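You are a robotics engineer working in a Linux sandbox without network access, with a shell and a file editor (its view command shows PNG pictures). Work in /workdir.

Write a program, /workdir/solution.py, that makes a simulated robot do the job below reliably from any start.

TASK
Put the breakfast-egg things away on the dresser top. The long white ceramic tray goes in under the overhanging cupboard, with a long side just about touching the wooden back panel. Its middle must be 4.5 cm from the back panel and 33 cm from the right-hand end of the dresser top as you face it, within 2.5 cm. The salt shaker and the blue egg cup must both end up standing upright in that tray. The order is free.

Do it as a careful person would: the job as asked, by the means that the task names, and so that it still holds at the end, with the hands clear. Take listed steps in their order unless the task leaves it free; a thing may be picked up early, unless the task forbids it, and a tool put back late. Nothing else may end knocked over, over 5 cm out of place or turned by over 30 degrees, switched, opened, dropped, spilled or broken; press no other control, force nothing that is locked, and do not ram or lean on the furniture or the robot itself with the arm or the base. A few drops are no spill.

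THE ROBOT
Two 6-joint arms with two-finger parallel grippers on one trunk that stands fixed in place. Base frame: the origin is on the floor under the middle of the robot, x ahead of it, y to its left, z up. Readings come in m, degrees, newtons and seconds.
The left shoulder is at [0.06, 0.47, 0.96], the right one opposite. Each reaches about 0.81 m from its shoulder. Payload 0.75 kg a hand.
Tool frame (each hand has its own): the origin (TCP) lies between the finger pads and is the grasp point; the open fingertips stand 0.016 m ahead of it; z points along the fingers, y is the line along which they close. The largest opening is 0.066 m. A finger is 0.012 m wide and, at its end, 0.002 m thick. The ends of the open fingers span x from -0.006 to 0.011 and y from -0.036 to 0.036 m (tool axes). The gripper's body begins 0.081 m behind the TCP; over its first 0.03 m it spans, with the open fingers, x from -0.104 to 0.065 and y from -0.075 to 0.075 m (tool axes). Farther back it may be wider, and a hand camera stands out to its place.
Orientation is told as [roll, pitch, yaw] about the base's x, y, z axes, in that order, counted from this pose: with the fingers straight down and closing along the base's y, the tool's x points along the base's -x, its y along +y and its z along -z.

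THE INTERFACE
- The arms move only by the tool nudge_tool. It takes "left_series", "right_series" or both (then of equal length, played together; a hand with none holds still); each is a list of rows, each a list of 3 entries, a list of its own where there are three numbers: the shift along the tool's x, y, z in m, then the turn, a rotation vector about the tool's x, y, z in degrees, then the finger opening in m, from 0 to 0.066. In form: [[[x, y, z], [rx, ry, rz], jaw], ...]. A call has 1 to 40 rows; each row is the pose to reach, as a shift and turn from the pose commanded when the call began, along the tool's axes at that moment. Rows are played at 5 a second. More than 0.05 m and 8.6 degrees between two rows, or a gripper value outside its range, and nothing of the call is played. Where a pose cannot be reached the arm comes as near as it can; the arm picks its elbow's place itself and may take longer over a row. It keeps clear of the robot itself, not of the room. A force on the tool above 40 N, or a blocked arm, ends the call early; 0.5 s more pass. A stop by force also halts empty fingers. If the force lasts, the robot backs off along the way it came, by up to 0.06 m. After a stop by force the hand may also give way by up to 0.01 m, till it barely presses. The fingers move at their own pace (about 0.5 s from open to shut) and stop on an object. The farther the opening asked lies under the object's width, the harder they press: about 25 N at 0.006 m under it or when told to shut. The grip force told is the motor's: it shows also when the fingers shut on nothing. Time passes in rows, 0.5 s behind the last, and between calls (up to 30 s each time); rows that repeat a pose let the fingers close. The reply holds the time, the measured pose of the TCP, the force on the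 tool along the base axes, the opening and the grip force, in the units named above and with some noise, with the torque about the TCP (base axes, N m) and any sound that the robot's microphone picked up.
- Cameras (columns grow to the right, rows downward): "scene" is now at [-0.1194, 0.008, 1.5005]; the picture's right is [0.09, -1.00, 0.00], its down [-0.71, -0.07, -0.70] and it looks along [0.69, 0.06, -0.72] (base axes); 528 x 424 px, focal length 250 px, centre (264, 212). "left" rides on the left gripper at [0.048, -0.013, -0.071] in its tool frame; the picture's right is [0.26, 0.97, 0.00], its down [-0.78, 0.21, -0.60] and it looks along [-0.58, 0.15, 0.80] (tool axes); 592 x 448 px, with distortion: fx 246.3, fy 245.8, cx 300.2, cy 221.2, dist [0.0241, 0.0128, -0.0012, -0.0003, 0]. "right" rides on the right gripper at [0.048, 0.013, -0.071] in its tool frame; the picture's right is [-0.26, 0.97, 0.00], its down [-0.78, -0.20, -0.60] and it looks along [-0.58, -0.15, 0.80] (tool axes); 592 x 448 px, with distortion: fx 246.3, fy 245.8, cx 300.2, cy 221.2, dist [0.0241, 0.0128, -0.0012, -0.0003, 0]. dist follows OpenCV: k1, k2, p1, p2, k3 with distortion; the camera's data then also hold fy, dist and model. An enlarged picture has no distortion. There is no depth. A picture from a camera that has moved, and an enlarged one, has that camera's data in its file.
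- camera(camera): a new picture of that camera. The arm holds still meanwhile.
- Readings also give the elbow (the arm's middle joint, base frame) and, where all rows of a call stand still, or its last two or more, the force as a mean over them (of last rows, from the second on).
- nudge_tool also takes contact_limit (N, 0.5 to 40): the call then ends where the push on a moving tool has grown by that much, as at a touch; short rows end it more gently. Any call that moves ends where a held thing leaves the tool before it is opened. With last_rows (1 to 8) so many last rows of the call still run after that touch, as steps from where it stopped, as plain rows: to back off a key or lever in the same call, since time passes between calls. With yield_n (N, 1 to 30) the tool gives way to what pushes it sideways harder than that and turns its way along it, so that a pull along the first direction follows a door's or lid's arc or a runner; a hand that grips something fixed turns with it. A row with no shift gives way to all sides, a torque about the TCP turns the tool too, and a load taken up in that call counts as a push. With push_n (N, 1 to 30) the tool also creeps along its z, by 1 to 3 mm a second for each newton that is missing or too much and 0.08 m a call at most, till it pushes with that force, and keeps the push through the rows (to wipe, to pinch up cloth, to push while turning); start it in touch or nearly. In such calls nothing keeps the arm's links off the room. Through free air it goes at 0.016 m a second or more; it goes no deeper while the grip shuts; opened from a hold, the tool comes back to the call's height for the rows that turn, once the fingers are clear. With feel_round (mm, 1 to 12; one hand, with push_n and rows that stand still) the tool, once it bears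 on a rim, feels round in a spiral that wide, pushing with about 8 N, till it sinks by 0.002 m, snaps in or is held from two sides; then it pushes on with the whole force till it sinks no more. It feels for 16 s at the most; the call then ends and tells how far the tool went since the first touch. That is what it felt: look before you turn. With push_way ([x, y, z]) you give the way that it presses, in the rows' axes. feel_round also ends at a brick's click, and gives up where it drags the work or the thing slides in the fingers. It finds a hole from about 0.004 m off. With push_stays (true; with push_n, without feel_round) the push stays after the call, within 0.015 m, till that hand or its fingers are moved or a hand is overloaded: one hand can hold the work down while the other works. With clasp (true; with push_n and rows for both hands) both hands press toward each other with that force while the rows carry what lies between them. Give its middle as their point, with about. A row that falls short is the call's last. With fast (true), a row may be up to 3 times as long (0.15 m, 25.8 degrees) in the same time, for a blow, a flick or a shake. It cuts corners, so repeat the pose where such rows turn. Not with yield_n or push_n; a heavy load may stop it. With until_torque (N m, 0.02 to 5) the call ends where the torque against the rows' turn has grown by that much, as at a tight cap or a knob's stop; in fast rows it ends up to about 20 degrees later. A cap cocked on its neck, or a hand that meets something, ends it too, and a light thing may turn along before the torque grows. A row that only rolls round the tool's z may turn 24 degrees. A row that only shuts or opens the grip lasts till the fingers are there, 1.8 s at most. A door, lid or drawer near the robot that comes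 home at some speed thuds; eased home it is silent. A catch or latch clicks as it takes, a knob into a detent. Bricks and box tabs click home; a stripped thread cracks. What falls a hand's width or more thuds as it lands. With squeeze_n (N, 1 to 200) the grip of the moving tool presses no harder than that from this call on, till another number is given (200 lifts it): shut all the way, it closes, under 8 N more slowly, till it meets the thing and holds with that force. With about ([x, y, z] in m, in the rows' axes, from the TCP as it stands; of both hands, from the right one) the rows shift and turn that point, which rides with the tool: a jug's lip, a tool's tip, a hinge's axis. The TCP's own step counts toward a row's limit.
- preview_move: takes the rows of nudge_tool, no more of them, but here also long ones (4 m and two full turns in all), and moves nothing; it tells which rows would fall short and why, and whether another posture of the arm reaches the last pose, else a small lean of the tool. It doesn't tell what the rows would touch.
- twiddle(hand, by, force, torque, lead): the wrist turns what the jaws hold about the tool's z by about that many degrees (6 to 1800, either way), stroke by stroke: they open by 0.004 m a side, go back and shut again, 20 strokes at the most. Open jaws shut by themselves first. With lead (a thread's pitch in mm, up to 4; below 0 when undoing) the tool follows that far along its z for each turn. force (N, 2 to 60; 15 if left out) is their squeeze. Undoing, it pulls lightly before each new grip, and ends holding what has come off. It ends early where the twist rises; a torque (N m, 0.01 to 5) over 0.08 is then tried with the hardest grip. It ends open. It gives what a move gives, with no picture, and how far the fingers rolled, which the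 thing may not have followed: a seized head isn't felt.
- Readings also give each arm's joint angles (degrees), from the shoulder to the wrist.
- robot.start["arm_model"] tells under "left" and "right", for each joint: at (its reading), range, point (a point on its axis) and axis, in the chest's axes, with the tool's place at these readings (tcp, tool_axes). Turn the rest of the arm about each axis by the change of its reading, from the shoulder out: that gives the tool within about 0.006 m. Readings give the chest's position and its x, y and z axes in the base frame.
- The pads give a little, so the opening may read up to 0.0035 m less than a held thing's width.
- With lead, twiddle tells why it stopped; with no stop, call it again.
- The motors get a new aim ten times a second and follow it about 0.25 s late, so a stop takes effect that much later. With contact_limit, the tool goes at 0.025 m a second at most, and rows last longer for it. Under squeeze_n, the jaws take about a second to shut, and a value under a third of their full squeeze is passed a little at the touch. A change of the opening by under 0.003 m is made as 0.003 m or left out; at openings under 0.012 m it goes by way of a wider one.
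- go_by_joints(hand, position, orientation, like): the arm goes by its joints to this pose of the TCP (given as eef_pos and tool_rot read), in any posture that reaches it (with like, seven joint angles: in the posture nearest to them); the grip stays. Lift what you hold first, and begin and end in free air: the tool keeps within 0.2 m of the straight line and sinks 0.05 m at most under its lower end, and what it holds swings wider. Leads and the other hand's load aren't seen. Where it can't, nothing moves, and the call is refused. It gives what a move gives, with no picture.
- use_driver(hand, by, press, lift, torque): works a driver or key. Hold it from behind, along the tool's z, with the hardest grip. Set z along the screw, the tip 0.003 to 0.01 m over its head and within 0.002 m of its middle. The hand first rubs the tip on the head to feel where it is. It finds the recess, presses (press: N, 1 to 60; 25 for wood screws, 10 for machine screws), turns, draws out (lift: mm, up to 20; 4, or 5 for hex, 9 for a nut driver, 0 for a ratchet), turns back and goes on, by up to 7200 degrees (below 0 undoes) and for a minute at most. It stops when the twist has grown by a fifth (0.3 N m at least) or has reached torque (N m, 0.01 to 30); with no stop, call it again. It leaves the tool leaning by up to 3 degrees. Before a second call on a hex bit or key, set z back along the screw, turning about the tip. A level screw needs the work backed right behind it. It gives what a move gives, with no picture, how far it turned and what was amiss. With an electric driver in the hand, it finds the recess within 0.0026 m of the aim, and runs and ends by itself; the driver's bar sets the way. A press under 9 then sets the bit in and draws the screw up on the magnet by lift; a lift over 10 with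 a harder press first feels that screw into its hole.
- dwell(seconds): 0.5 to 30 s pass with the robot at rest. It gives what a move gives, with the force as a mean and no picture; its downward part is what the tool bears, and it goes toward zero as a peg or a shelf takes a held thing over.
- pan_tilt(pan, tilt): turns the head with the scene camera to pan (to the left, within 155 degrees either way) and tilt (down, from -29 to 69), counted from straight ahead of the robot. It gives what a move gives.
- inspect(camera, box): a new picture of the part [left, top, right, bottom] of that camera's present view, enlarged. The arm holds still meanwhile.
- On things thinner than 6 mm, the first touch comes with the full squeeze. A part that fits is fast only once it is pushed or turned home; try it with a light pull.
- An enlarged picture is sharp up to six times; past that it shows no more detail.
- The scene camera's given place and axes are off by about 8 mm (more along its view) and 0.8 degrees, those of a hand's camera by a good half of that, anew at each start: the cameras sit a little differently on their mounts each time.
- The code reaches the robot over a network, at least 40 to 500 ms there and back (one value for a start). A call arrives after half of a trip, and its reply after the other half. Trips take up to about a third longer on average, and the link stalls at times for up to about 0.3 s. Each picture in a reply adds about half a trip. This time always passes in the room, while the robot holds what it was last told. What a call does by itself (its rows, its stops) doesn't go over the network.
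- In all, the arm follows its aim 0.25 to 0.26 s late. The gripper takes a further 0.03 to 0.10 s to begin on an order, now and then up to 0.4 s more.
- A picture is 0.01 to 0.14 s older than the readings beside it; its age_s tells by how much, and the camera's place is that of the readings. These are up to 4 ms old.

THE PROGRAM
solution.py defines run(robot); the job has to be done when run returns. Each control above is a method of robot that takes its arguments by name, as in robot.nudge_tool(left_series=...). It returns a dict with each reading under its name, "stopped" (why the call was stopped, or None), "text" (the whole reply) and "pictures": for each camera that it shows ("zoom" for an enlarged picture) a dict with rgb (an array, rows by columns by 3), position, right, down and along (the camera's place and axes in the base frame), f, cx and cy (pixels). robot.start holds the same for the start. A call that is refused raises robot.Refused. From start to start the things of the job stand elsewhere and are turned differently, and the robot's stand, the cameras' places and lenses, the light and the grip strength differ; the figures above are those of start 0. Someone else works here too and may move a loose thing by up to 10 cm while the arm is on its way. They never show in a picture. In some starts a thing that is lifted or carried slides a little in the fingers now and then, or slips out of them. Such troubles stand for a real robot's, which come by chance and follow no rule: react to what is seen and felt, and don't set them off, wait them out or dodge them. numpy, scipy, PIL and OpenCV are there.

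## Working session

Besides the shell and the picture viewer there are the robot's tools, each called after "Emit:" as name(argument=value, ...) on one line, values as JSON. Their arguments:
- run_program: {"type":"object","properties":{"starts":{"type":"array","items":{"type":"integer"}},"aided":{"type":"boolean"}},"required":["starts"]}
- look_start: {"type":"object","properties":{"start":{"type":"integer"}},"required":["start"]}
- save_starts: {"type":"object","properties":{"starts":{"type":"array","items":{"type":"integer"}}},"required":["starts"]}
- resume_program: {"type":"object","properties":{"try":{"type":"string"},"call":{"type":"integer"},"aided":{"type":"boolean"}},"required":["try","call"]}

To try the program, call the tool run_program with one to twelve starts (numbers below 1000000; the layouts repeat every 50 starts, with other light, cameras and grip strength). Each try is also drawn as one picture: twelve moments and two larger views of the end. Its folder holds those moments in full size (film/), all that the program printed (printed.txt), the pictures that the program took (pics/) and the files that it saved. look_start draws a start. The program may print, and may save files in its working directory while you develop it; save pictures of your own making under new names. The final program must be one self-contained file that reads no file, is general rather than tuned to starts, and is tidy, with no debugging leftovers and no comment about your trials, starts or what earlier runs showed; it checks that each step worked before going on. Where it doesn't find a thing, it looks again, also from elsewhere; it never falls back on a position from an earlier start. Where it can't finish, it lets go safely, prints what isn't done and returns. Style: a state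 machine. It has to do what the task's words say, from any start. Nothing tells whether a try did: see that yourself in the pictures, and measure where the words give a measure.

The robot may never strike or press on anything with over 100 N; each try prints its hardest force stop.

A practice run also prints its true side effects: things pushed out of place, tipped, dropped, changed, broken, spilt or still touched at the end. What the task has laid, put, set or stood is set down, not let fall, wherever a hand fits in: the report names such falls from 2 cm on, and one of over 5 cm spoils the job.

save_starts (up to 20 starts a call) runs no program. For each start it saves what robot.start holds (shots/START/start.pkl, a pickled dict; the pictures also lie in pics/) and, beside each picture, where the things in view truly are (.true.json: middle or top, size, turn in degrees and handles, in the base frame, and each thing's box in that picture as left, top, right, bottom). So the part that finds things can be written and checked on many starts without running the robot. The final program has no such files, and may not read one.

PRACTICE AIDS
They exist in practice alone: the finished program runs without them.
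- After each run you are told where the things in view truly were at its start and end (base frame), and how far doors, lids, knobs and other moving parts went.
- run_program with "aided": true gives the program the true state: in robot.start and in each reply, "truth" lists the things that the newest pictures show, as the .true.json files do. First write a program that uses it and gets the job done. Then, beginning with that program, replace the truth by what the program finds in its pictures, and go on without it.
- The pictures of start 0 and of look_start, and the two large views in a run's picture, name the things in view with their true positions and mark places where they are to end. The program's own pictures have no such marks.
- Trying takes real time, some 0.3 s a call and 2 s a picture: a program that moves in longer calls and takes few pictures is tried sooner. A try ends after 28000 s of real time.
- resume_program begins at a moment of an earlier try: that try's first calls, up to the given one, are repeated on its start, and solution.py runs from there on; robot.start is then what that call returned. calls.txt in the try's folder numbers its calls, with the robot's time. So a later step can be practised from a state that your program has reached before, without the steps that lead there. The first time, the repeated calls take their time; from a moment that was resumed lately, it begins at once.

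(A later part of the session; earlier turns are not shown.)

```bash
cd /workdir; cat dev/p4_plan.py
```

```text
# ---------------------------------------------------------------------------------------------
# The scene, and the planning of moves in it
# ---------------------------------------------------------------------------------------------

GOAL = np.array([-0.045, 0.33, 0.0])  # the tray's middle in the dresser's frame
SLOTS = (0.026, -0.056)  # where along the tray an item is stood
TOP_DEPTH = 0.435
CARRY_HEIGHT = TRAY_HEIGHT + 0.011
SAFE_HEIGHT = TOP + 0.125  # fingers up here pass over everything that is to be put away
HOPELESS = 20.0  # the cost put on a move for which no way is found
FAR = 2.0
FURNITURE = {"back panel": ([0, 0, 0], [FAR, FAR, FAR]),
             "side panel": ([-0.178, 0.024, 0], [0, 0.042, FAR]),
             "cupboard": ([-0.24, 0.015, 0.35], [0, FAR, FAR])}


@dataclass(frozen=True, eq=False)
class Thing:
    """Its frame has the origin under its middle and z up when it stands."""

    name: str
    shape: object
    likely: float  # qualities of a sighting that may be the thing, and that surely is
    sure: float
    radius: float
    height: float
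    grip_height: float
    gaps: tuple  # the least and the most that the fingers read when they hold it
    leave_opening: float

    @property
    def grip_point(self):
        return self.grip_height * UP


TRAY = Thing("tray", tray_shape, 0.45, 0.6, 0.109, TRAY_HEIGHT, 0.03, (0.002, 0.012), 0.02)
SHAKER = Thing("salt shaker", shaker_shape, 0.29, 0.42, 0.021, 0.088, 0.05, (0.029, 0.044), 0.06)
CUP = Thing("egg cup", cup_shape, 0.35, 0.47, 0.023, 0.052, 0.039, (0.032, 0.048), 0.06)
ITEMS = (SHAKER, CUP)


def tilt_of(pose):
    return np.arccos(np.clip(pose.rot[2, 2], -1, 1))


def is_upright(pose):
    return tilt_of(pose) < np.radians(12)


def yaw_of(pose):
    return np.arctan2(pose.rot[1, 0], pose.rot[0, 0])


def levelled(pose, height):
    return Pose(np.r_[pose.pos[:2], height], rot_z(yaw_of(pose)))


def outside(excess):
    """The distance from a body, given by how much a point exceeds it in each direction."""
    return np.linalg.norm(np.maximum(excess, 0), axis=-1) + np.minimum(excess.max(axis=-1), 0)


def distance_from(thing, points):
    """Of points in the thing's frame; of the tray only the walls count."""
    if thing is TRAY:
        sideways = np.abs(outside(np.abs(points[..., :2]) - TRAY_HALF + TRAY_WALL / 2)) - TRAY_WALL / 2
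    else:
        sideways = np.linalg.norm(points[..., :2], axis=-1) - thing.radius
    return outside(np.stack([sideways, np.abs(points[..., 2] - thing.height / 2) - thing.height / 2], -1))


def spheres_of(thing):
    """Centres and radii of spheres that fill out a thing."""
    if thing is TRAY:
        ring = tray_ring(0.004, TRAY_HEIGHT / 2)[0]
        centres = resampled(np.vstack([ring, ring[:1]]), 0.015)[0]
        return centres, np.full(len(centres), 0.004)
    heights = np.linspace(thing.radius - 0.005, thing.height - thing.radius + 0.005, 4)
    return np.outer(heights, UP), np.full(4, thing.radius)


def hand_spheres(gap):
    """Centres (tool frame) and radii of spheres that cover the gripper."""
    finger = np.array([[0.003 + across * (0.003 + 0.36 * back), 0.002 + outer * min(0.5 * back, 0.026), 0.014 - back]
                       for back in np.linspace(0, 0.07, 8) for across in (-1, 0, 1) for outer in (0, 1)])
    rail = [[x, y, -0.089, 0.015] for x in (-0.007, 0.018) for y in np.linspace(-0.062, 0.062, 6)]
    rest = [[0.051, -0.013, -0.081, 0.016], [0.051, 0.013, -0.081, 0.016], [-0.015, 0, -0.118, 0.03],
            [-0.06, 0, -0.12, 0.028], [-0.092, 0, -0.12, 0.03], [0, 0, -0.16, 0.038], [0, 0, -0.2, 0.038]]
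    fingers, body = np.vstack(both_fingers(finger, gap)), np.array(rail + rest)
    return np.vstack([fingers, body[:, :3]]), np.r_[np.full(len(fingers), 0.002), body[:, 3]]


def arm_spheres(arm, tools, gap):
    """The spheres of the hand and the forearm for a stack of tool poses, and the joint angles."""
    joints = arm.joints_for(tools)
    centres, radii = hand_spheres(gap)
    forearm = (rot_z(joints[0]) @ rot_y(joints[1] + joints[2]))[:, None, :, 2]
    wrist = (tools.pos - HAND_LENGTH * tools.rot[..., 2])[:, None]
    centres = [centres @ tools.rot.transpose(0, 2, 1) + tools.pos[:, None],
               wrist - forearm * np.linspace(0.03, FOREARM, 8)[:, None]]
    return np.hstack(centres), np.r_[radii, np.full(8, 0.036)], joints


def crowding(clearance, least, weight):
    """The cost of passing something so closely."""
    return np.inf if clearance < least else weight * max(0.0, 1 - clearance / 0.025) ** 2


@dataclass
class Scene:
    dresser: Pose
    caddies: np.ndarray  # the front right corner of their row, in the dresser's frame
    poses: dict

    def goal(self):
        return Pose(self.dresser.apply(GOAL), self.dresser.rot)

    def tray_miss(self):
        """How far an end of the tray is in front of its place, or half its shift to the side."""
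        ends = self.goal().local(self.poses[TRAY].apply(TRAY_HALF[1] * np.array([[0, 1, 0], [0, -1, 0]])))
        return max(-ends[:, 0].min(), abs(ends[:, 1].mean()) / 2)

    def over_tray(self, places):
        if TRAY not in self.poses:
            return np.zeros(places.shape[:-1], bool)
        return (np.abs(self.poses[TRAY].local(places)[..., :2]) < TRAY_HALF - 0.012).all(axis=-1)

    def contents(self):
        return [item for item in ITEMS if item in self.poses and self.poses[item].pos[2] < TOP + TRAY_HEIGHT + 0.005
                and self.over_tray(self.poses[item].apply(item.grip_point))]

    def support(self, places):
        """The height of what an item would rest on."""
        return TOP + TRAY_FLOOR * self.over_tray(places)

    def waiting(self):
        return [item for item in ITEMS if not (is_upright(self.poses[item]) and item in self.contents())]

    def with_moved(self, thing, pose):
        """The scene after a move; the tray takes along what is in it."""
        poses = {**self.poses, thing: pose}
        for item in self.contents() if thing is TRAY else []:
            poses[item] = pose.then(self.poses[TRAY].inverse()).then(self.poses[item])
        return replace(self, poses=poses)

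    def on_top(self, places, margin):
        x, y, _ = self.dresser.local(places).T
        return (x > margin - TOP_DEPTH) & (x < -0.02) & (y > margin)

    def crowding(self, centres, radii, ignored):
        cost = 0.0
        boxes = {**FURNITURE, "caddies": ([*self.caddies, 0], [0, FAR, 0.16])}
        local = self.dresser.local(centres)
        for name, (low, high) in boxes.items():
            if name not in ignored:
                cost += crowding((outside(np.maximum(low - local, local - high)) - radii).min(), 0.003, 3.5)
        for thing, pose in self.poses.items():
            if thing not in ignored:
                clearance = (distance_from(thing, pose.local(centres)) - radii).min()
                cost += crowding(clearance, 0.0, 0.7) if thing is TRAY else crowding(clearance, 0.004, 3)
        return cost


def sampled(waypoints):
    """A stack of poses along the straight lines between the waypoints."""
    legs = []
    for begin, end in zip(waypoints, waypoints[1:]):
        length, angle = begin.distance(end)
        legs.append(begin.toward(end, np.linspace(0, 1, 2 + int(max(min(length / 0.015, 14), angle / 0.15)))))
    return Pose(np.vstack([leg.pos for leg in legs]), np.vstack([leg.rot for leg in legs]))


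def posture_cost(joints):
    """Near full stretch the joints' friction reads as a force; a straight wrist swings round."""
    _, lean, bend, roll, pitch, twist = degrees = np.degrees(joints)
    if (bend.min() < 24 or bend.max() > 150 or lean.max() > 78 or not 8 < pitch.min() <= pitch.max() < 122
            or np.abs([roll, twist]).max() > 168 or np.abs(np.diff(degrees)).max() > 40):
        return np.inf
    return 2 * max(0.0, (48 - bend.min()) / 18) ** 2 + max(0.0, (24 - pitch.min()) / 12) ** 2


def way_cost(scene, arm, waypoints, gap, ignored):
    tools = sampled(waypoints)
    centres, radii, joints = arm_spheres(arm, tools, gap)
    cost = posture_cost(joints) + crowding((centres[..., 2] - radii).min() - TOP, 0.002, 0.3)
    return cost + scene.crowding(centres, radii, ignored) if np.isfinite(cost) else cost


def way_in(tool):
    """From in front of the cupboard to a place over the things, then along the fingers."""
    over = tool.shifted(tool.rot[:, 2] * max(SAFE_HEIGHT - tool.pos[2], 0.0) / min(tool.rot[2, 2], -0.4))
    gate = Pose(np.array([min(over.pos[0], 0.42), over.pos[1], SAFE_HEIGHT + 0.025]), tool.rot)
    return [gate, over, tool]


def access_cost(scene, arm, thing, tool, opening):
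    """The cost of coming to a thing with open fingers, or of leaving it."""
    if arm.joints_for(tool)[2] < np.radians(24):
        return np.inf
    failures = sum((tool.distance(failed) < [0.02, 0.17]).all() for failed in arm.failed_poses)
    return 3 * failures + way_cost(scene, arm, [arm.rest, *way_in(tool)], opening, [] if thing is TRAY else [thing])


@dataclass
class Move:
    thing: Thing
    arm: Arm
    grip: Pose  # the tool in the thing's frame
    opening: float  # of the fingers as they come to the thing
    route: list  # the thing's poses, from where it is taken to where it is left
    cost: float

    def tools(self):
        return [pose.then(self.grip) for pose in self.route]

    def route_cost(self, scene):
        tools = self.tools()
        ignored = [TRAY, *scene.contents(), "back panel"] if self.thing is TRAY else [self.thing]
        cost = way_cost(scene, self.arm, tools, self.thing.gaps[1], ignored)
        if not np.isfinite(cost):
            return cost
        centres, radii = spheres_of(self.thing)
        stack = sampled(tools)
        load = self.grip.local(centres) @ stack.rot.transpose(0, 2, 1) + stack.pos[:, None]
        if self.thing is TRAY and not scene.on_top(load.mean(axis=1), 0.02).all():
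            return np.inf
        gone = np.linalg.norm(stack.pos - stack.pos[0], axis=1, keepdims=True)
        radii = radii - np.maximum(0.008 - 0.4 * gone, 0)  # the thing may begin in touch with another
        lengths, angles = np.transpose([a.distance(b) for a, b in zip(tools, tools[1:])])
        return cost + scene.crowding(load, radii, ignored) + 2 * lengths.sum() + 0.2 * angles.sum()


def is_cramped(scene, item):
    centres, radii = spheres_of(item)
    return np.isinf(scene.crowding(scene.poses[item].apply(centres), radii + 0.06, [item, TRAY]))


def grips_for(scene, thing):
    """Tool poses in the thing's frame, each with the fingers' opening and a cost for being less handy."""
    if thing is TRAY:
        x, y = TRAY_HALF - TRAY_WALL / 2
        spots = [([0, side * y], 0.0) for side in (1, -1)]
        spots += [([side * x, along], np.pi / 2) for side in (1, -1) for along in (-0.06, 0, 0.06)]
        return [(Pose([*spot, thing.grip_height] - 0.008 * heading(way), tool_axes(way, np.radians(pitch))),
                 0.026, 0.3 * ((pitch - 45) / 20) ** 2)
                for spot, wall in spots for way in (wall, wall + np.pi) for pitch in (40, 45, 52, 65, 80)]
    if not is_upright(scene.poses[thing]):
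        return [(Pose(thing.grip_point - 0.004 * heading(roll), tool_axes(roll, np.radians(pitch)) @ rot_z(flip)),
                 0.056, 0.1 * flip + 2 * abs(roll))
                for pitch in (-50, -35, -20, 0, 25, 35, 45, 55) for flip in (0.0, np.pi) for roll in (0.0, -0.26, 0.26)]
    grips = [(Pose(thing.grip_point, tool_axes(0.0, np.radians(pitch))), OPEN, 0.3 * ((pitch - 52) / 20) ** 2)
             for pitch in (27, 34, 42, 50, 58, 70)]
    if is_cramped(scene, thing):  # it may have to be taken with the very tips of fingers that open less
        grips += [(Pose(thing.grip_point + [-0.007, 0, 0.005], tool_axes(0.0, np.radians(pitch))),
                   2 * thing.radius + 0.007, 2 + 0.3 * ((pitch - 40) / 20) ** 2) for pitch in (21, 27, 34, 45)]
    return grips


def stances(thing, arm, pose, step=15):
    """A standing item is round, so it can be faced from any side: its poses for this arm."""
    if thing is TRAY or not is_upright(pose):
        return [(pose, 0.0)]
    x, y, _ = pose.pos - SHOULDER[arm.side]
    turns = np.radians(range(-60, 61, step))
    return [(Pose(pose.pos, rot_z(np.arctan2(y, x) + turn)), 0.3 * turn**2) for turn in turns]


def lifted(item, pose):
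    """High enough to pass over the tray's wall and, if the item lies, to be turned up."""
    if tilt_of(pose) < np.radians(45):
        return levelled(pose, TOP + CARRY_HEIGHT)
    return pose.shifted(UP * max(0.0, TOP + 0.062 - pose.apply(item.grip_point)[2]))


def routes(scene, thing, start, end):
    """The straight route and some detours."""
    if thing is TRAY:
        at_panel = scene.dresser.local(end.pos)[0] > GOAL[0] - 0.01
        head, tail = [start], [end.shifted(-0.03 * scene.dresser.rot[:, 0]), end] if at_panel else [end]
    elif np.linalg.norm((end.pos - start.pos)[:2]) < 0.012 and start.distance(end)[1] < np.radians(45):
        return [[start, end.shifted(UP * max(start.pos[2] - end.pos[2], 0.006)), end]]
    else:
        lean = 0.01 * unit((end.pos - start.pos) * [1, 1, 0] + 1e-6)
        head, tail = [start, lifted(thing, start).shifted(lean)], [lifted(thing, end), end]
        if is_upright(end) and not is_upright(head[1]):
            head.append(Pose(np.r_[start.apply(thing.grip_point)[:2], TOP + CARRY_HEIGHT], end.rot))
    middle = head[-1].toward(tail[0], 0.5)
    half = middle.pos - head[-1].pos
    aside = np.cross(UP, half) / (np.linalg.norm(half) + 1e-6)
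    detours = [half * [1, -1, 0], half * [-1, 1, 0], *np.outer([-0.04, 0.04, -0.08, 0.08, -0.13, 0.13], aside)]
    return [head + tail] + [head + [middle.shifted(detour)] + tail for detour in detours]


def cheapest(scene, options):
    """Of moves that have only their first and last pose yet, the one that is cheapest with its route."""
    best = None
    for option in sorted(options, key=lambda option: option.cost)[:16]:
        if not np.isfinite(option.cost) or best and option.cost + 0.3 >= best.cost:
            break
        for route in routes(scene, option.thing, *option.route):
            move = replace(option, route=route)
            move.cost += move.route_cost(scene)
            if move.cost < (best.cost if best else np.inf):
                best = move
            if move.cost < option.cost + 1.2:
                break
    return best


def endings(scene, arm, thing, grip, places):
    """The poses in which a thing can be left at these places, each with its cost."""
    return [(cost + access_cost(scene.with_moved(thing, end), arm, thing, end.then(grip), thing.leave_opening), end)
            for place in places for end, cost in stances(thing, arm, place)]


def plan_move(scene, arms, thing, places):
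    """The best way to take a thing to one of these places, or None."""
    options, step = [], 5 if is_cramped(scene, thing) else 15
    for arm, (grip, opening, grip_cost) in itertools.product(arms, grips_for(scene, thing)):
        starts = [(cost + access_cost(scene, arm, thing, start.then(grip), opening), start)
                  for start, cost in stances(thing, arm, scene.poses[thing], step)]
        starts = sorted((pair for pair in starts if np.isfinite(pair[0])), key=lambda pair: pair[0])[:2]
        ends = sorted(endings(scene, arm, thing, grip, places), key=lambda pair: pair[0])[:3] if starts else []
        options += [Move(thing, arm, grip, opening, [start, end], grip_cost + first + last)
                    for first, start in starts for last, end in ends]
    return cheapest(scene, options)


def plan_rest_of_move(scene, move, places):
    """The best way on to one of these places for a thing that is already held, or None."""
    start = move.arm.pose().then(move.grip.inverse())
    return cheapest(scene, [replace(move, route=[start, end], cost=cost + 0.3 * start.distance(end)[1])
                            for cost, end in endings(scene, move.arm, move.thing, move.grip, places)])


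def free_slots(scene, item):
    tray = scene.poses[TRAY]
    slots = [Pose(tray.apply(np.array([0, along, TRAY_FLOOR])), tray.rot) for along in SLOTS]
    return [slot for slot in slots if all(other is item or np.linalg.norm(slot.pos - scene.poses[other].pos) > 0.06
                                          for other in scene.contents())]


def top_grid(scene, step):
    """Places all over the top, but for those under the caddies."""
    x, y = np.mgrid[0.01 - TOP_DEPTH:-0.015:step, 0.015:0.75:step].reshape(2, -1)
    return scene.dresser.apply(np.column_stack([x, y, 0 * x])[(x < scene.caddies[0]) | (y < scene.caddies[1])])


def is_free(scene, item, pose):
    centres, radii = spheres_of(item)
    centres = pose.apply(centres)
    return (scene.on_top(centres, 0.025).all() and not scene.over_tray(centres).any()
            and scene.crowding(centres, radii + 0.005, [item]) < 0.8)


def free_places(scene, item, near, count, step=0.03):
    """Bare places on the top for an item to stand on, nearest first."""
    places = np.vstack([np.r_[near[:2], TOP], top_grid(scene, step)])
    poses = (Pose(place, np.eye(3)) for place in places[np.argsort(np.linalg.norm(places - near, axis=1))])
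    return list(itertools.islice((pose for pose in poses if is_free(scene, item, pose)), count))


def handier_poses(scene, thing):
    """Where a thing could be put first, so that the job gets easier."""
    if thing is TRAY:
        places = top_grid(scene, 0.035)
        places = places[scene.on_top(places, 0.06) & (scene.dresser.local(places)[:, 1] > 0.12)]
        effort = np.linalg.norm(places - scene.poses[TRAY].pos, axis=1)
        for place in [scene.poses[item].pos for item in scene.waiting()]:
            shoulder = min(SHOULDER.values(), key=lambda shoulder: np.linalg.norm(shoulder - place))
            effort += 5 * np.maximum(np.linalg.norm(places - shoulder, axis=1) - 0.62, 0)
        centres, radii = spheres_of(TRAY)
        poses = (Pose(place, scene.dresser.rot) for place in places[np.argsort(effort)])
        free = (pose for pose in poses if scene.crowding(pose.apply(centres), radii, [TRAY, *scene.contents()]) < 0.05
                and len(replace(scene, poses={**scene.poses, TRAY: pose}).contents()) <= len(scene.contents()))
        return list(itertools.islice(free, 14))
    if thing not in scene.waiting():
        return free_slots(scene, thing)
    here = scene.poses[thing]
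    poses = free_places(scene, thing, np.array([min(here.pos[0], 0.42), here.pos[1], TOP]), 6, 0.06)
    if not is_upright(here):
        turns = [rot_z(azimuth) @ rot_y(np.pi / 2) for azimuth in np.radians([180, 135, 225, 90, 270, 45, -45])]
        lying = [Pose(pose.pos + thing.radius * UP - rot @ thing.grip_point, rot) for pose in poses for rot in turns]
        poses += [pose for pose in lying if is_free(scene, thing, pose)]
    return poses


def plan_directly(scene, arms):
    """The next move of the job itself, or None, and the cost of the loading or the last slide."""
    if not scene.waiting():
        move = plan_move(scene, arms, TRAY, [scene.goal()])
        return move, move.cost if move else HOPELESS
    best, best_cost = None, HOPELESS * len(scene.waiting())
    for item in scene.waiting():
        for slot in free_slots(scene, item):
            move = plan_move(scene, arms, item, [slot])
            if move and move.cost < best_cost:
                after = scene.with_moved(item, move.route[-1])
                cost = move.cost + (min(plan_directly(after, arms)[1], 8.0) if after.waiting() else 0.0)
                if cost < best_cost:
                    best, best_cost = move, cost
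    return best, best_cost


def plan_preparing(scene, arms, thing, cost_to_beat):
    """A move of this thing that makes the job easier, or None."""
    best = None
    for tried, pose in enumerate(handier_poses(scene, thing)):
        if best and tried >= 3:
            break
        move = plan_move(scene, arms, thing, [pose])
        cost = plan_directly(scene.with_moved(thing, pose), arms)[1] + 0.4 * move.cost + 0.5 if move else np.inf
        if cost < cost_to_beat:
            best, cost_to_beat = move, cost
    return best


def plan_next(scene, arms):
    """Load the tray where the arms reach well, then slide it to the back panel."""
    move, cost = plan_directly(scene, arms)
    if not move or scene.waiting() and cost > 2.6 * len(scene.waiting()):
        move = plan_preparing(scene, arms, TRAY, cost) or move
    for item in sorted(ITEMS, key=scene.contents().__contains__):
        move = move or plan_preparing(scene, arms, item, cost)
    return move
```

```bash
cd /workdir; cat dev/p6_job.py; cat dev/patch2.py; cat dev/tail.py
```

```text
# ---------------------------------------------------------------------------------------------
# The job, as a state machine
# ---------------------------------------------------------------------------------------------

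FREE_SPEED, CARRY_SPEED, SLOW_SPEED = 0.2, 0.08, 0.05
HEAD_AIMS = ((4, 38), (-10, 42), (16, 36))  # pan and tilt; each time the dresser is looked for, the next
LOOKOUTS = ((0.24, 0.18, 15), (0.38, 0.32, 55))  # a searching hand's place ahead and aside, and its turn inward
MOST_SETBACKS, MOST_PLANS = 12, 24


class State(Enum):
    START = auto()
    SURVEY = auto()
    SEARCH = auto()
    CHOOSE = auto()
    APPROACH = auto()
    CONFIRM = auto()
    GRIP = auto()
    CARRY = auto()
    REROUTE = auto()
    SET_DOWN = auto()
    SLIDE = auto()
    RELEASE = auto()
    RECOVER = auto()
    REPORT = auto()
    END = auto()


def stops_along(move, route, step):
    """The thing's poses along a route, at most a step apart, without the first."""
    tools, stops = [pose.then(move.grip) for pose in route], []
    for begin, end in zip(tools, tools[1:]):
        count = 1 + int(begin.distance(end)[0] / step)
        stops += [begin.toward(end, (k + 1) / count).then(move.grip.inverse()) for k in range(count)]
    return stops


class Job:
    """Each state is the method of its name; it returns the next state or raises a Setback."""

    def __init__(self, robot):
        self.link = Link(robot)
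        self.arms = [Arm(self.link, side) for side in SHOULDER]
        self.eyes = Eyes(self.link, self.arms)
        self.head_aims = itertools.cycle(HEAD_AIMS)
        self.scene = self.move = None
        self.held = None  # the held item's pose in the tool's frame, as the hand's camera sees it
        self.held_gap = None  # the fingers' gap at the last look; the items taper, so a slide changes it
        self.setbacks = []  # the states in which they came
        self.plans = self.slides_home = self.missed_slots = 0

    def run(self):
        state = State.START
        while state is not State.END:
            try:
                state = getattr(self, state.name.lower())()
            except (Setback, np.linalg.LinAlgError) as setback:
                print(f"{state.name}: {setback}")
                self.setbacks.append(state)
                state = State.RECOVER if len(self.setbacks) < MOST_SETBACKS + 4 else State.REPORT

    def start(self):
        self.scene = None
        for arm in self.arms:
            arm.forget_errors()
            arm.take_over()
            arm.move(arm.rest, speed=FREE_SPEED)
            self.eyes.calibrate(arm)
        self.eyes.turn_head(*next(self.head_aims))
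        self.scene = self.eyes.find_dresser()
        return State.SURVEY

    def survey(self):
        self.look_for([TRAY, *ITEMS])
        return State.SEARCH if self.missing() else State.CHOOSE

    def search(self):
        """Look for what is missing with the hands' cameras; the head then looks closely where they saw it."""
        for (ahead, aside, turn), (arm, side) in itertools.product(LOOKOUTS, zip(self.arms, (1, -1))):
            axes = tool_axes(*np.radians([-side * turn, 85]))
            arm.move(Pose(np.array([ahead, side * aside, 1.08]), axes), speed=FREE_SPEED)
            self.eyes.search_by_hand(self.scene, arm, self.missing())
            arm.move(arm.rest, speed=FREE_SPEED)
            self.look_for([TRAY, *ITEMS])
            if not self.missing():
                return State.CHOOSE
        raise Setback(f"the {self.missing()[0].name} was not found")

    def choose(self):
        self.plans += 1
        if not self.undone(0.007 if self.slides_home < 2 else 0.015) or self.plans > MOST_PLANS:
            return State.REPORT
        self.move = plan_next(self.scene, self.arms)
        if not self.move:
            raise Setback("no safe move was found")
        return State.APPROACH

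    def approach(self):
        move, arm = self.move, self.move.arm
        gate, over, tool = way_in(move.tools()[0])
        arm.jaw = move.opening
        arm.move(gate, over, speed=FREE_SPEED)
        self.sight_target()
        self.check_places(self.scene.poses)
        if arm.pose().distance(over)[0] > 0.03:
            return State.CONFIRM
        self.line_up(over, 0.008)
        for pose, tolerance in ((tool.shifted(-0.055 * tool.rot[:, 2]), 0.005), (tool, 0.003)):
            arm.move(pose, speed=SLOW_SPEED, within=tolerance)
            self.sight_target()
            self.check_places(self.other_things())
            self.line_up(pose, tolerance)
        return State.GRIP

    def confirm(self):
        """The hand saw the thing well away from its place: let the head tell whether it was moved."""
        self.withdraw(self.move.arm)
        self.check_places([self.move.thing])
        self.move = None
        return State.SURVEY

    def grip(self):
        move, arm = self.move, self.move.arm
        arm.grip(move.thing.gaps[1])
        arm.grip(0.0)
        self.check_hold()
        if move.thing is TRAY:
            return State.SLIDE
        planned = move.grip.inverse()
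        held = self.eyes.in_hand(arm, self.eyes.hand_view(arm), move.thing, planned, 0.005)
        if planned.distance(held)[1] > np.radians(20):
            raise Setback(f"the {move.thing.name} does not sit well in the fingers")
        move.grip = move.grip.shifted(move.grip.rot @ (planned.apply(move.grip.pos) - held.apply(move.grip.pos)))
        self.held, self.held_gap, self.missed_slots = held, arm.gap(), 0
        return State.CARRY

    def carry(self):
        move, arm, item = self.move, self.move.arm, self.move.thing
        end, slot_seen = move.route[-1], True
        for stop in stops_along(move, move.route[:-1], 0.08):
            arm.move(stop.then(move.grip), speed=CARRY_SPEED)
            self.check_hold()
            view = self.eyes.hand_view(arm)
            if self.has_slipped(view):
                print(f"The {item.name} has slid in the fingers.")
                return State.REROUTE
            if moved := self.eyes.moved_things(self.scene, self.other_things()):
                print(f"The {moved[0].name} is no longer where it was.")
                self.look_for(moved)
                return State.REROUTE
            if self.scene.over_tray(end.pos) and np.linalg.norm(end.pos - stop.pos) < 0.11:
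                self.hide_items(view)
                if judge(view, TRAY.shape, self.scene.poses[TRAY]).shown > 0.22:
                    slot_seen = self.eyes.align(arm, view, TRAY, self.scene.poses[TRAY])
        if not slot_seen:
            return self.miss_slot("The hand does not see the tray where it was.")
        arm.move(move.route[-2].then(move.grip), speed=SLOW_SPEED, within=0.003)
        return State.SET_DOWN

    def reroute(self):
        """Find the held item a new way: into the tray if all is well, else to a bare place."""
        move, item = self.move, self.move.thing
        self.plans += 1
        if self.plans > MOST_PLANS:
            raise Setback("too many changes of plan")
        here = self.held_pose().apply(item.grip_point / 2)
        choices = [free_places(self.scene, item, self.scene.poses[item].pos, 10)]
        if not self.missing():
            firm = np.linalg.norm(move.grip.pos - item.grip_point) < 0.016
            slots = [slot for slot in free_slots(self.scene, item) if firm or np.linalg.norm(slot.pos - here) < 0.12]
            choices = [slots * (self.missed_slots < 2), free_places(self.scene, item, here, 3), *choices]
        for places in [*choices, move.route[-1:]]:
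            if rest := plan_rest_of_move(self.scene, move, places):
                self.move = rest
                return State.CARRY
        raise Setback(f"no place for the {item.name} was found")

    def set_down(self):
        move, arm, end = self.move, self.move.arm, self.move.route[-1]
        self.lower_to(end)
        self.check_hold()
        self.has_slipped(self.eyes.hand_view(arm))
        reached = end.inverse().then(self.held_pose())
        if self.held_pose().pos[2] > end.pos[2] + 0.009 or tilt_of(reached) > np.radians(9):
            arm.move(lifted(move.thing, end).then(move.grip), speed=SLOW_SPEED)
            return self.miss_slot(f"The {move.thing.name} did not come to rest as it should.")
        self.scene, self.held = self.scene.with_moved(move.thing, end), None
        return State.RELEASE

    def slide(self):
        """Slide the tray by its wall. Its free end trails, so at the panel that end is made to lead."""
        move, goal = self.move, self.scene.goal()
        home = move.route[-1].distance(goal)[0] < 0.001
        for stop in stops_along(move, move.route[:-1] if home else move.route, 0.1):
            self.slide_to(stop, touching=False)
            self.check_places(self.other_things())
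        self.slides_home += home
        for _ in range(3 if home else 0):
            lead = Pose(np.array([0.001, 0, 0]), rot_z(np.radians(1.0) * np.sign(move.grip.pos[1])))
            self.slide_to(goal.then(lead), touching=True)
            if self.scene.tray_miss() < 0.004:
                break
        return State.RELEASE

    def release(self):
        arm, thing = self.move.arm, self.move.thing
        arm.grip(thing.leave_opening)
        if arm.gap() < thing.gaps[1]:
            raise Setback("the fingers did not open")
        self.withdraw(arm)
        arm.forget_errors(0.15)
        self.move = None
        return State.SURVEY

    def recover(self):
        """Put down what is held, let go and get clear."""
        failed, move = self.setbacks[-1], self.move
        if self.held and self.is_holding():
            if failed in (State.CARRY, State.SET_DOWN) and len(self.setbacks) < MOST_SETBACKS:
                return State.REROUTE
            pose = self.held_pose()
            height = self.scene.support(pose.pos) + move.thing.radius * np.sin(tilt_of(pose))
            self.lower_to(Pose(np.r_[pose.pos[:2], min(height, pose.pos[2])], pose.rot))
        if move:
            move.arm.grip(max(move.arm.jaw, move.thing.leave_opening))
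        self.move = self.held = None
        for arm in self.arms:
            self.withdraw(arm)
        if failed in (State.APPROACH, State.CONFIRM, State.GRIP):
            move.arm.failed_poses.append(move.tools()[0])
            move.arm.forget_errors()
        if len(self.setbacks) >= MOST_SETBACKS:
            return State.REPORT
        return State.SURVEY if self.scene and len(self.setbacks) % 3 else State.START

    def report(self):
        undone = self.undone(0.02) if self.scene else ["the dresser was not found"]
        for line in undone:
            print(f"Not done: {line}.")
        if not undone:
            print("The tray is in its place, with the salt shaker and the egg cup standing in it.")
        return State.END

    # What the states share

    def missing(self):
        return [thing for thing in (TRAY, *ITEMS) if thing not in self.scene.poses]

    def other_things(self):
        return [thing for thing in (TRAY, *ITEMS) if thing in self.scene.poses and thing is not self.move.thing]

    def check_places(self, things):
        if moved := self.eyes.moved_things(self.scene, things):
            raise Setback(f"the {moved[0].name} is no longer where it was")

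    def undone(self, tolerance):
        if self.missing():
            return [f"the {thing.name} was not found" for thing in self.missing()]
        lines = [f"the {item.name} does not stand in the tray" for item in self.scene.waiting()]
        return lines + ["the tray is not in its place"] * bool(self.scene.tray_miss() > tolerance)

    def look_for(self, things):
        for thing in things:
            if pose := self.eyes.locate(self.scene, thing):
                self.scene = self.scene.with_moved(thing, pose)
            else:
                self.scene.poses.pop(thing, None)

    def sight_target(self):
        arm, thing = self.move.arm, self.move.thing
        view = self.eyes.hand_view(arm)
        if thing is TRAY:
            self.hide_items(view)
        if not self.eyes.align(arm, view, thing, self.scene.poses[thing]):
            raise Setback(f"the hand does not see the {thing.name} where it was")

    def line_up(self, tool, tolerance):
        """Correct the tool and look again till it is at this pose."""
        for _ in range(2):
            if (self.move.arm.pose().distance(tool) > [tolerance, 8 * tolerance]).any():
                self.move.arm.move(tool, speed=SLOW_SPEED, within=tolerance)
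                self.sight_target()

    def hide_items(self, view):
        """Hide the items in the tray and the one in the hand, which cover some of the tray's outline."""
        poses = {item: self.scene.poses[item] for item in self.scene.contents()}
        if self.held:
            poses[self.move.thing] = self.move.arm.pose().then(self.held)
        for item, pose in poses.items():
            hide_item(view, item, pose, 0.004)

    def is_holding(self):
        least, most = self.move.thing.gaps
        return self.move.arm.jaw == 0 and least < self.move.arm.gap() < most

    def check_hold(self):
        if not self.is_holding():
            raise Setback(f"the {self.move.thing.name} is not in the fingers")

    def held_pose(self):
        return self.move.arm.pose().then(self.move.grip.inverse())

    def has_slipped(self, view):
        """Look at the held item, and take note where it has moved in the fingers."""
        move, gap = self.move, self.move.arm.gap()
        play = 0.04 if abs(gap - self.held_gap) > 0.00025 else 0.0015
        held, self.held_gap = self.eyes.in_hand(move.arm, view, move.thing, self.held, play), gap
        shift = np.linalg.norm(held.apply(move.thing.grip_point) - self.held.apply(move.thing.grip_point))
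        if shift < 0.004 and self.held.distance(held)[1] < np.radians(7):
            return False
        move.grip, self.held = move.grip.then(self.held).then(held.inverse()), held
        return True

    def miss_slot(self, reason):
        print(reason)
        self.missed_slots += 1
        self.look_for([TRAY])
        return State.REROUTE

    def lower_to(self, pose):
        """Lower the held item till it rests: from then on the soft arm stays above its command."""
        for depth in np.arange(0.006, 0.04, 0.006):
            tool = pose.then(self.move.grip).shifted(-depth * UP)
            self.move.arm.move(tool, speed=0.04, touching=True)
            if self.move.arm.pose().pos[2] > tool.pos[2] + 0.0025 or not self.is_holding():
                break

    def slide_to(self, stop, touching):
        """Slide the tray, then see how it really sits in the fingers."""
        move = self.move
        move.arm.move(stop.then(move.grip), speed=SLOW_SPEED, touching=touching)
        believed = levelled(self.held_pose(), TOP)
        self.scene = self.scene.with_moved(TRAY, believed)
        self.check_hold()
        sighting = self.eyes.close_look(self.scene, TRAY, believed, 0.008)
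        if sighting.shown < 0.25:
            return
        if sighting.quality < TRAY.likely:
            raise Setback("the tray is not where the hand should have brought it")
        seen = levelled(sighting.pose, TOP)
        self.scene = self.scene.with_moved(TRAY, seen)
        move.grip = seen.inverse().then(believed).then(move.grip)

    @staticmethod
    def withdraw(arm):
        if arm.pose().distance(arm.rest)[0] > 0.05:
            gate, over, _ = way_in(arm.pose())
            arm.move(over, speed=CARRY_SPEED)
            arm.jaw = OPEN
            arm.move(gate, arm.rest, speed=FREE_SPEED)


def run(robot):
    Job(robot).run()
_carry0 = Job.carry
_done = []
def _carry(self):
    m = self.move; rng = np.random.default_rng(int(1e4 * self.link.robot.start['left_eef_pos'][1]) % 1000 + 7)
    want = [SHAKER, CUP, CUP][rng.integers(3)]
    if not _done and m.thing is want:
        _done.append(1); arm = m.arm
        up = m.route[1]; mid = up.toward(m.route[-2], rng.uniform(0, 0.9))
        arm.move(up.then(m.grip), mid.then(m.grip), speed=CARRY_SPEED)
        t = mid.then(m.grip); pitch = np.degrees(np.arcsin(-t.rot[2, 2]))
        axis = rot_z(rng.uniform(-1.2, 1.2)) @ t.rot[:, 1]
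        arm.move(Pose(t.pos - 0.012 * UP, rot_of(axis * np.radians(42)) @ t.rot), speed=CARRY_SPEED)
        arm.grip(0.066); arm.move(arm.pose().shifted(0.04 * UP), speed=CARRY_SPEED); arm.grip(0.0)
        _say('TOPPLED', m.thing.name)
        self.check_hold()
    return _carry0(self)
Job.carry = _carry


# ---- development logging ----
import pickle as _pk, time as _time, traceback as _tb
_LOG, _TRUTH, _OUT = [], {}, []
_NM = {'tray': 'boiled potato dish', 'salt shaker': 'salt shaker', 'egg cup': 'egg cup'}
_J = [None]
def _say(*a):
    _OUT.append('%6.1f ' % _J[0].link.readings.get('time_s', 0) + ' '.join(str(x) for x in a))
def _mm(v): return '[' + ' '.join('%.1f' % x for x in 1000 * np.asarray(v)) + ']'
_call = Link.call
def _lcall(self, control, **a):
    r = _call(self, control, **a)
    for t in r.get('truth', []) or []: _TRUTH[t['name']] = t
    if control in ('camera', 'inspect'):
        j = _J[0]; pic = r['pictures'][a['camera'] if control == 'camera' else 'zoom']
        _LOG.append(dict(cam=a['camera'], tag=j._state, pic=pic, box=a.get('box'), truth=dict(_TRUTH), fits=[],
                         r={k: v for k, v in self.readings.items() if k not in ('pictures', 'arm_model', 'truth')}))
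    elif r.get('stopped') or 'heard' in r['text'] or 'sound' in r['text'].lower():
        _say('REPLY', control, r.get('stopped'), [l for l in r['text'].split('\n') if 'sound' in l.lower() or 'heard' in l])
    return r
Link.call = _lcall
_vinit = View.__init__
def _vi(self, picture):
    _vinit(self, picture); self._n = len(_LOG) - 1
View.__init__ = _vi
_fit = fit
def fit(view, shape, guess, *a, **k):
    s = _fit(view, shape, guess, *a, **k)
    by = [f.name for f in _tb.extract_stack(limit=6)][:-1]
    _LOG[view._n]['fits'].append(dict(shape=shape.__name__, by=by, cam=(view.pose.pos, view.pose.rot), guess=(guess.pos, guess.rot), pose=(s.pose.pos, s.pose.rot), q=s.quality, shown=s.shown))
    _LOG[view._n]['hidden'] = np.packbits(view.hidden)
    if 'scan_top' not in by and 'fitted' not in by and 'align' not in by and shape.__name__ != 'dresser_shape':
        who = [b for b in by if b in ('align', 'moved_things', 'locate', 'slide_to', 'calibrate', 'search_by_hand')]
        _say('  #%d' % view._n, who[-1] if who else by[-1], shape.__name__[:-6], 'q%.2f s%.2f' % (s.quality, s.shown), 'at', _mm(s.pose.pos), 'd', _mm(s.pose.pos - guess.pos), 'tilt%.0f yaw%.1f' % (np.degrees(tilt_of(s.pose)), np.degrees(yaw_of(s.pose))))
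    return s
_inh = Eyes.in_hand
def _in_hand(arm, view, item, last, play):
    h = _inh(arm, view, item, last, play)
    q = max(f['q'] for f in _LOG[view._n]['fits'])
    _say('  #%d' % view._n, 'in_hand q%.2f' % q, 'gap%.1f' % (1000 * arm.gap()), 'same' if h is last else ('tcp in item ' + _mm(h.inverse().pos) + ' swing %.1f' % np.degrees(vector_of(h.rot @ last.rot.T))[1]))
    return h
Eyes.in_hand = staticmethod(_in_hand)
_al = Eyes.align
def _align(self, arm, view, thing, pose):
    k0 = len(_LOG[view._n]['fits']); T = arm.pose(); ok = _al(self, arm, view, thing, pose); f = max(_LOG[view._n]['fits'][k0:], key=lambda f: f['q']); d = T.step_to(arm.pose())
    _say('  #%d' % view._n, 'align', thing.shape.__name__[:-6], 'q%.2f s%.2f chi%.1f' % (f['q'], f['shown'], self.surprise), _mm(d[:3]) + ' rot%.1f' % np.degrees(np.linalg.norm(d[3:])) if ok else 'REJECTED')
    return ok
Eyes.align = _align
_amove = Arm.move
def _move(self, *w, **k):
    try: _amove(self, *w, **k)
    finally:
        p = self.pose()
        _say('  move', self.side[0], _mm(w[-1].pos), 'err', _mm(p.pos - w[-1].pos), 'rot%.1f' % np.degrees(p.distance(w[-1])[1]), 'bend%.0f' % np.degrees(self._joints()[2]), 'F', self.reading('force'))
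Arm.move = _move
def _wrap(name):
    f = getattr(Job, name)
    def g(self):
        self._state = name; t0 = _time.process_time(); _say(name.upper())
        try: r = f(self)
        except Setback as e:
            _say('SETBACK', e); raise
        if name == 'start': _say('  dresser', _mm(self.scene.dresser.pos), '%.2f' % np.degrees(yaw_of(self.scene.dresser)), 'q%.2f' % max(f['q'] for f in _LOG[-1]['fits']), 'caddies', _mm(self.scene.caddies))
        if name in ('survey', 'release', 'search'):
            o = np.array([0.765, _TRUTH['dresser top']['top'][1] - 0.6225, 0.89]) if 'dresser top' in _TRUTH else None
            for t, p in self.scene.poses.items() if name != 'release' else []:
                tr = _TRUTH.get(_NM[t.name]); c = self.scene.dresser.local(p.apply(t.height / 2 * UP))
                _say('  =', t.name, _mm(c), 'tilt%.0f yaw%.1f' % (np.degrees(tilt_of(p)), np.degrees(yaw_of(p) - yaw_of(self.scene.dresser))), *(['err', _mm(c - (np.array(tr['centre']) - o)), 'trueyaw', tr['yaw']] if tr and o is not None else []))
        if name in ('choose', 'reroute') and self.move:
            m = self.move; t = m.tools(); z = t[0].rot[:, 2]; z2 = t[-1].rot[:, 2]
            _say('  PLAN %s/%s p%.0f az%.0f>%.0f n%d' % (m.thing.name, m.arm.side[0], np.degrees(np.arcsin(-z[2])), np.degrees(np.arctan2(z[1], z[0])), np.degrees(np.arctan2(z2[1], z2[0])), len(t)), _mm(m.route[-1].pos), 'c%.1f cpu%.0f' % (m.cost, _time.process_time() - t0))
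        return r
    setattr(Job, name, g)
for _s in State:
    if _s is not State.END: _wrap(_s.name.lower())
def run(robot):
    _J[0] = j = Job(robot)
    for t in robot.start.get('truth', []) or []: _TRUTH[t['name']] = t
    try: j.run()
    finally:
        open('dev.txt', 'w').write('\n'.join(_OUT) + '\n')
        for e in _LOG: e['pic'] = dict(e['pic'], rgb=cv2.imencode('.png', np.ascontiguousarray(e['pic']['rgb']))[1])
        _pk.dump(_LOG, open('log.pkl', 'wb'))
```

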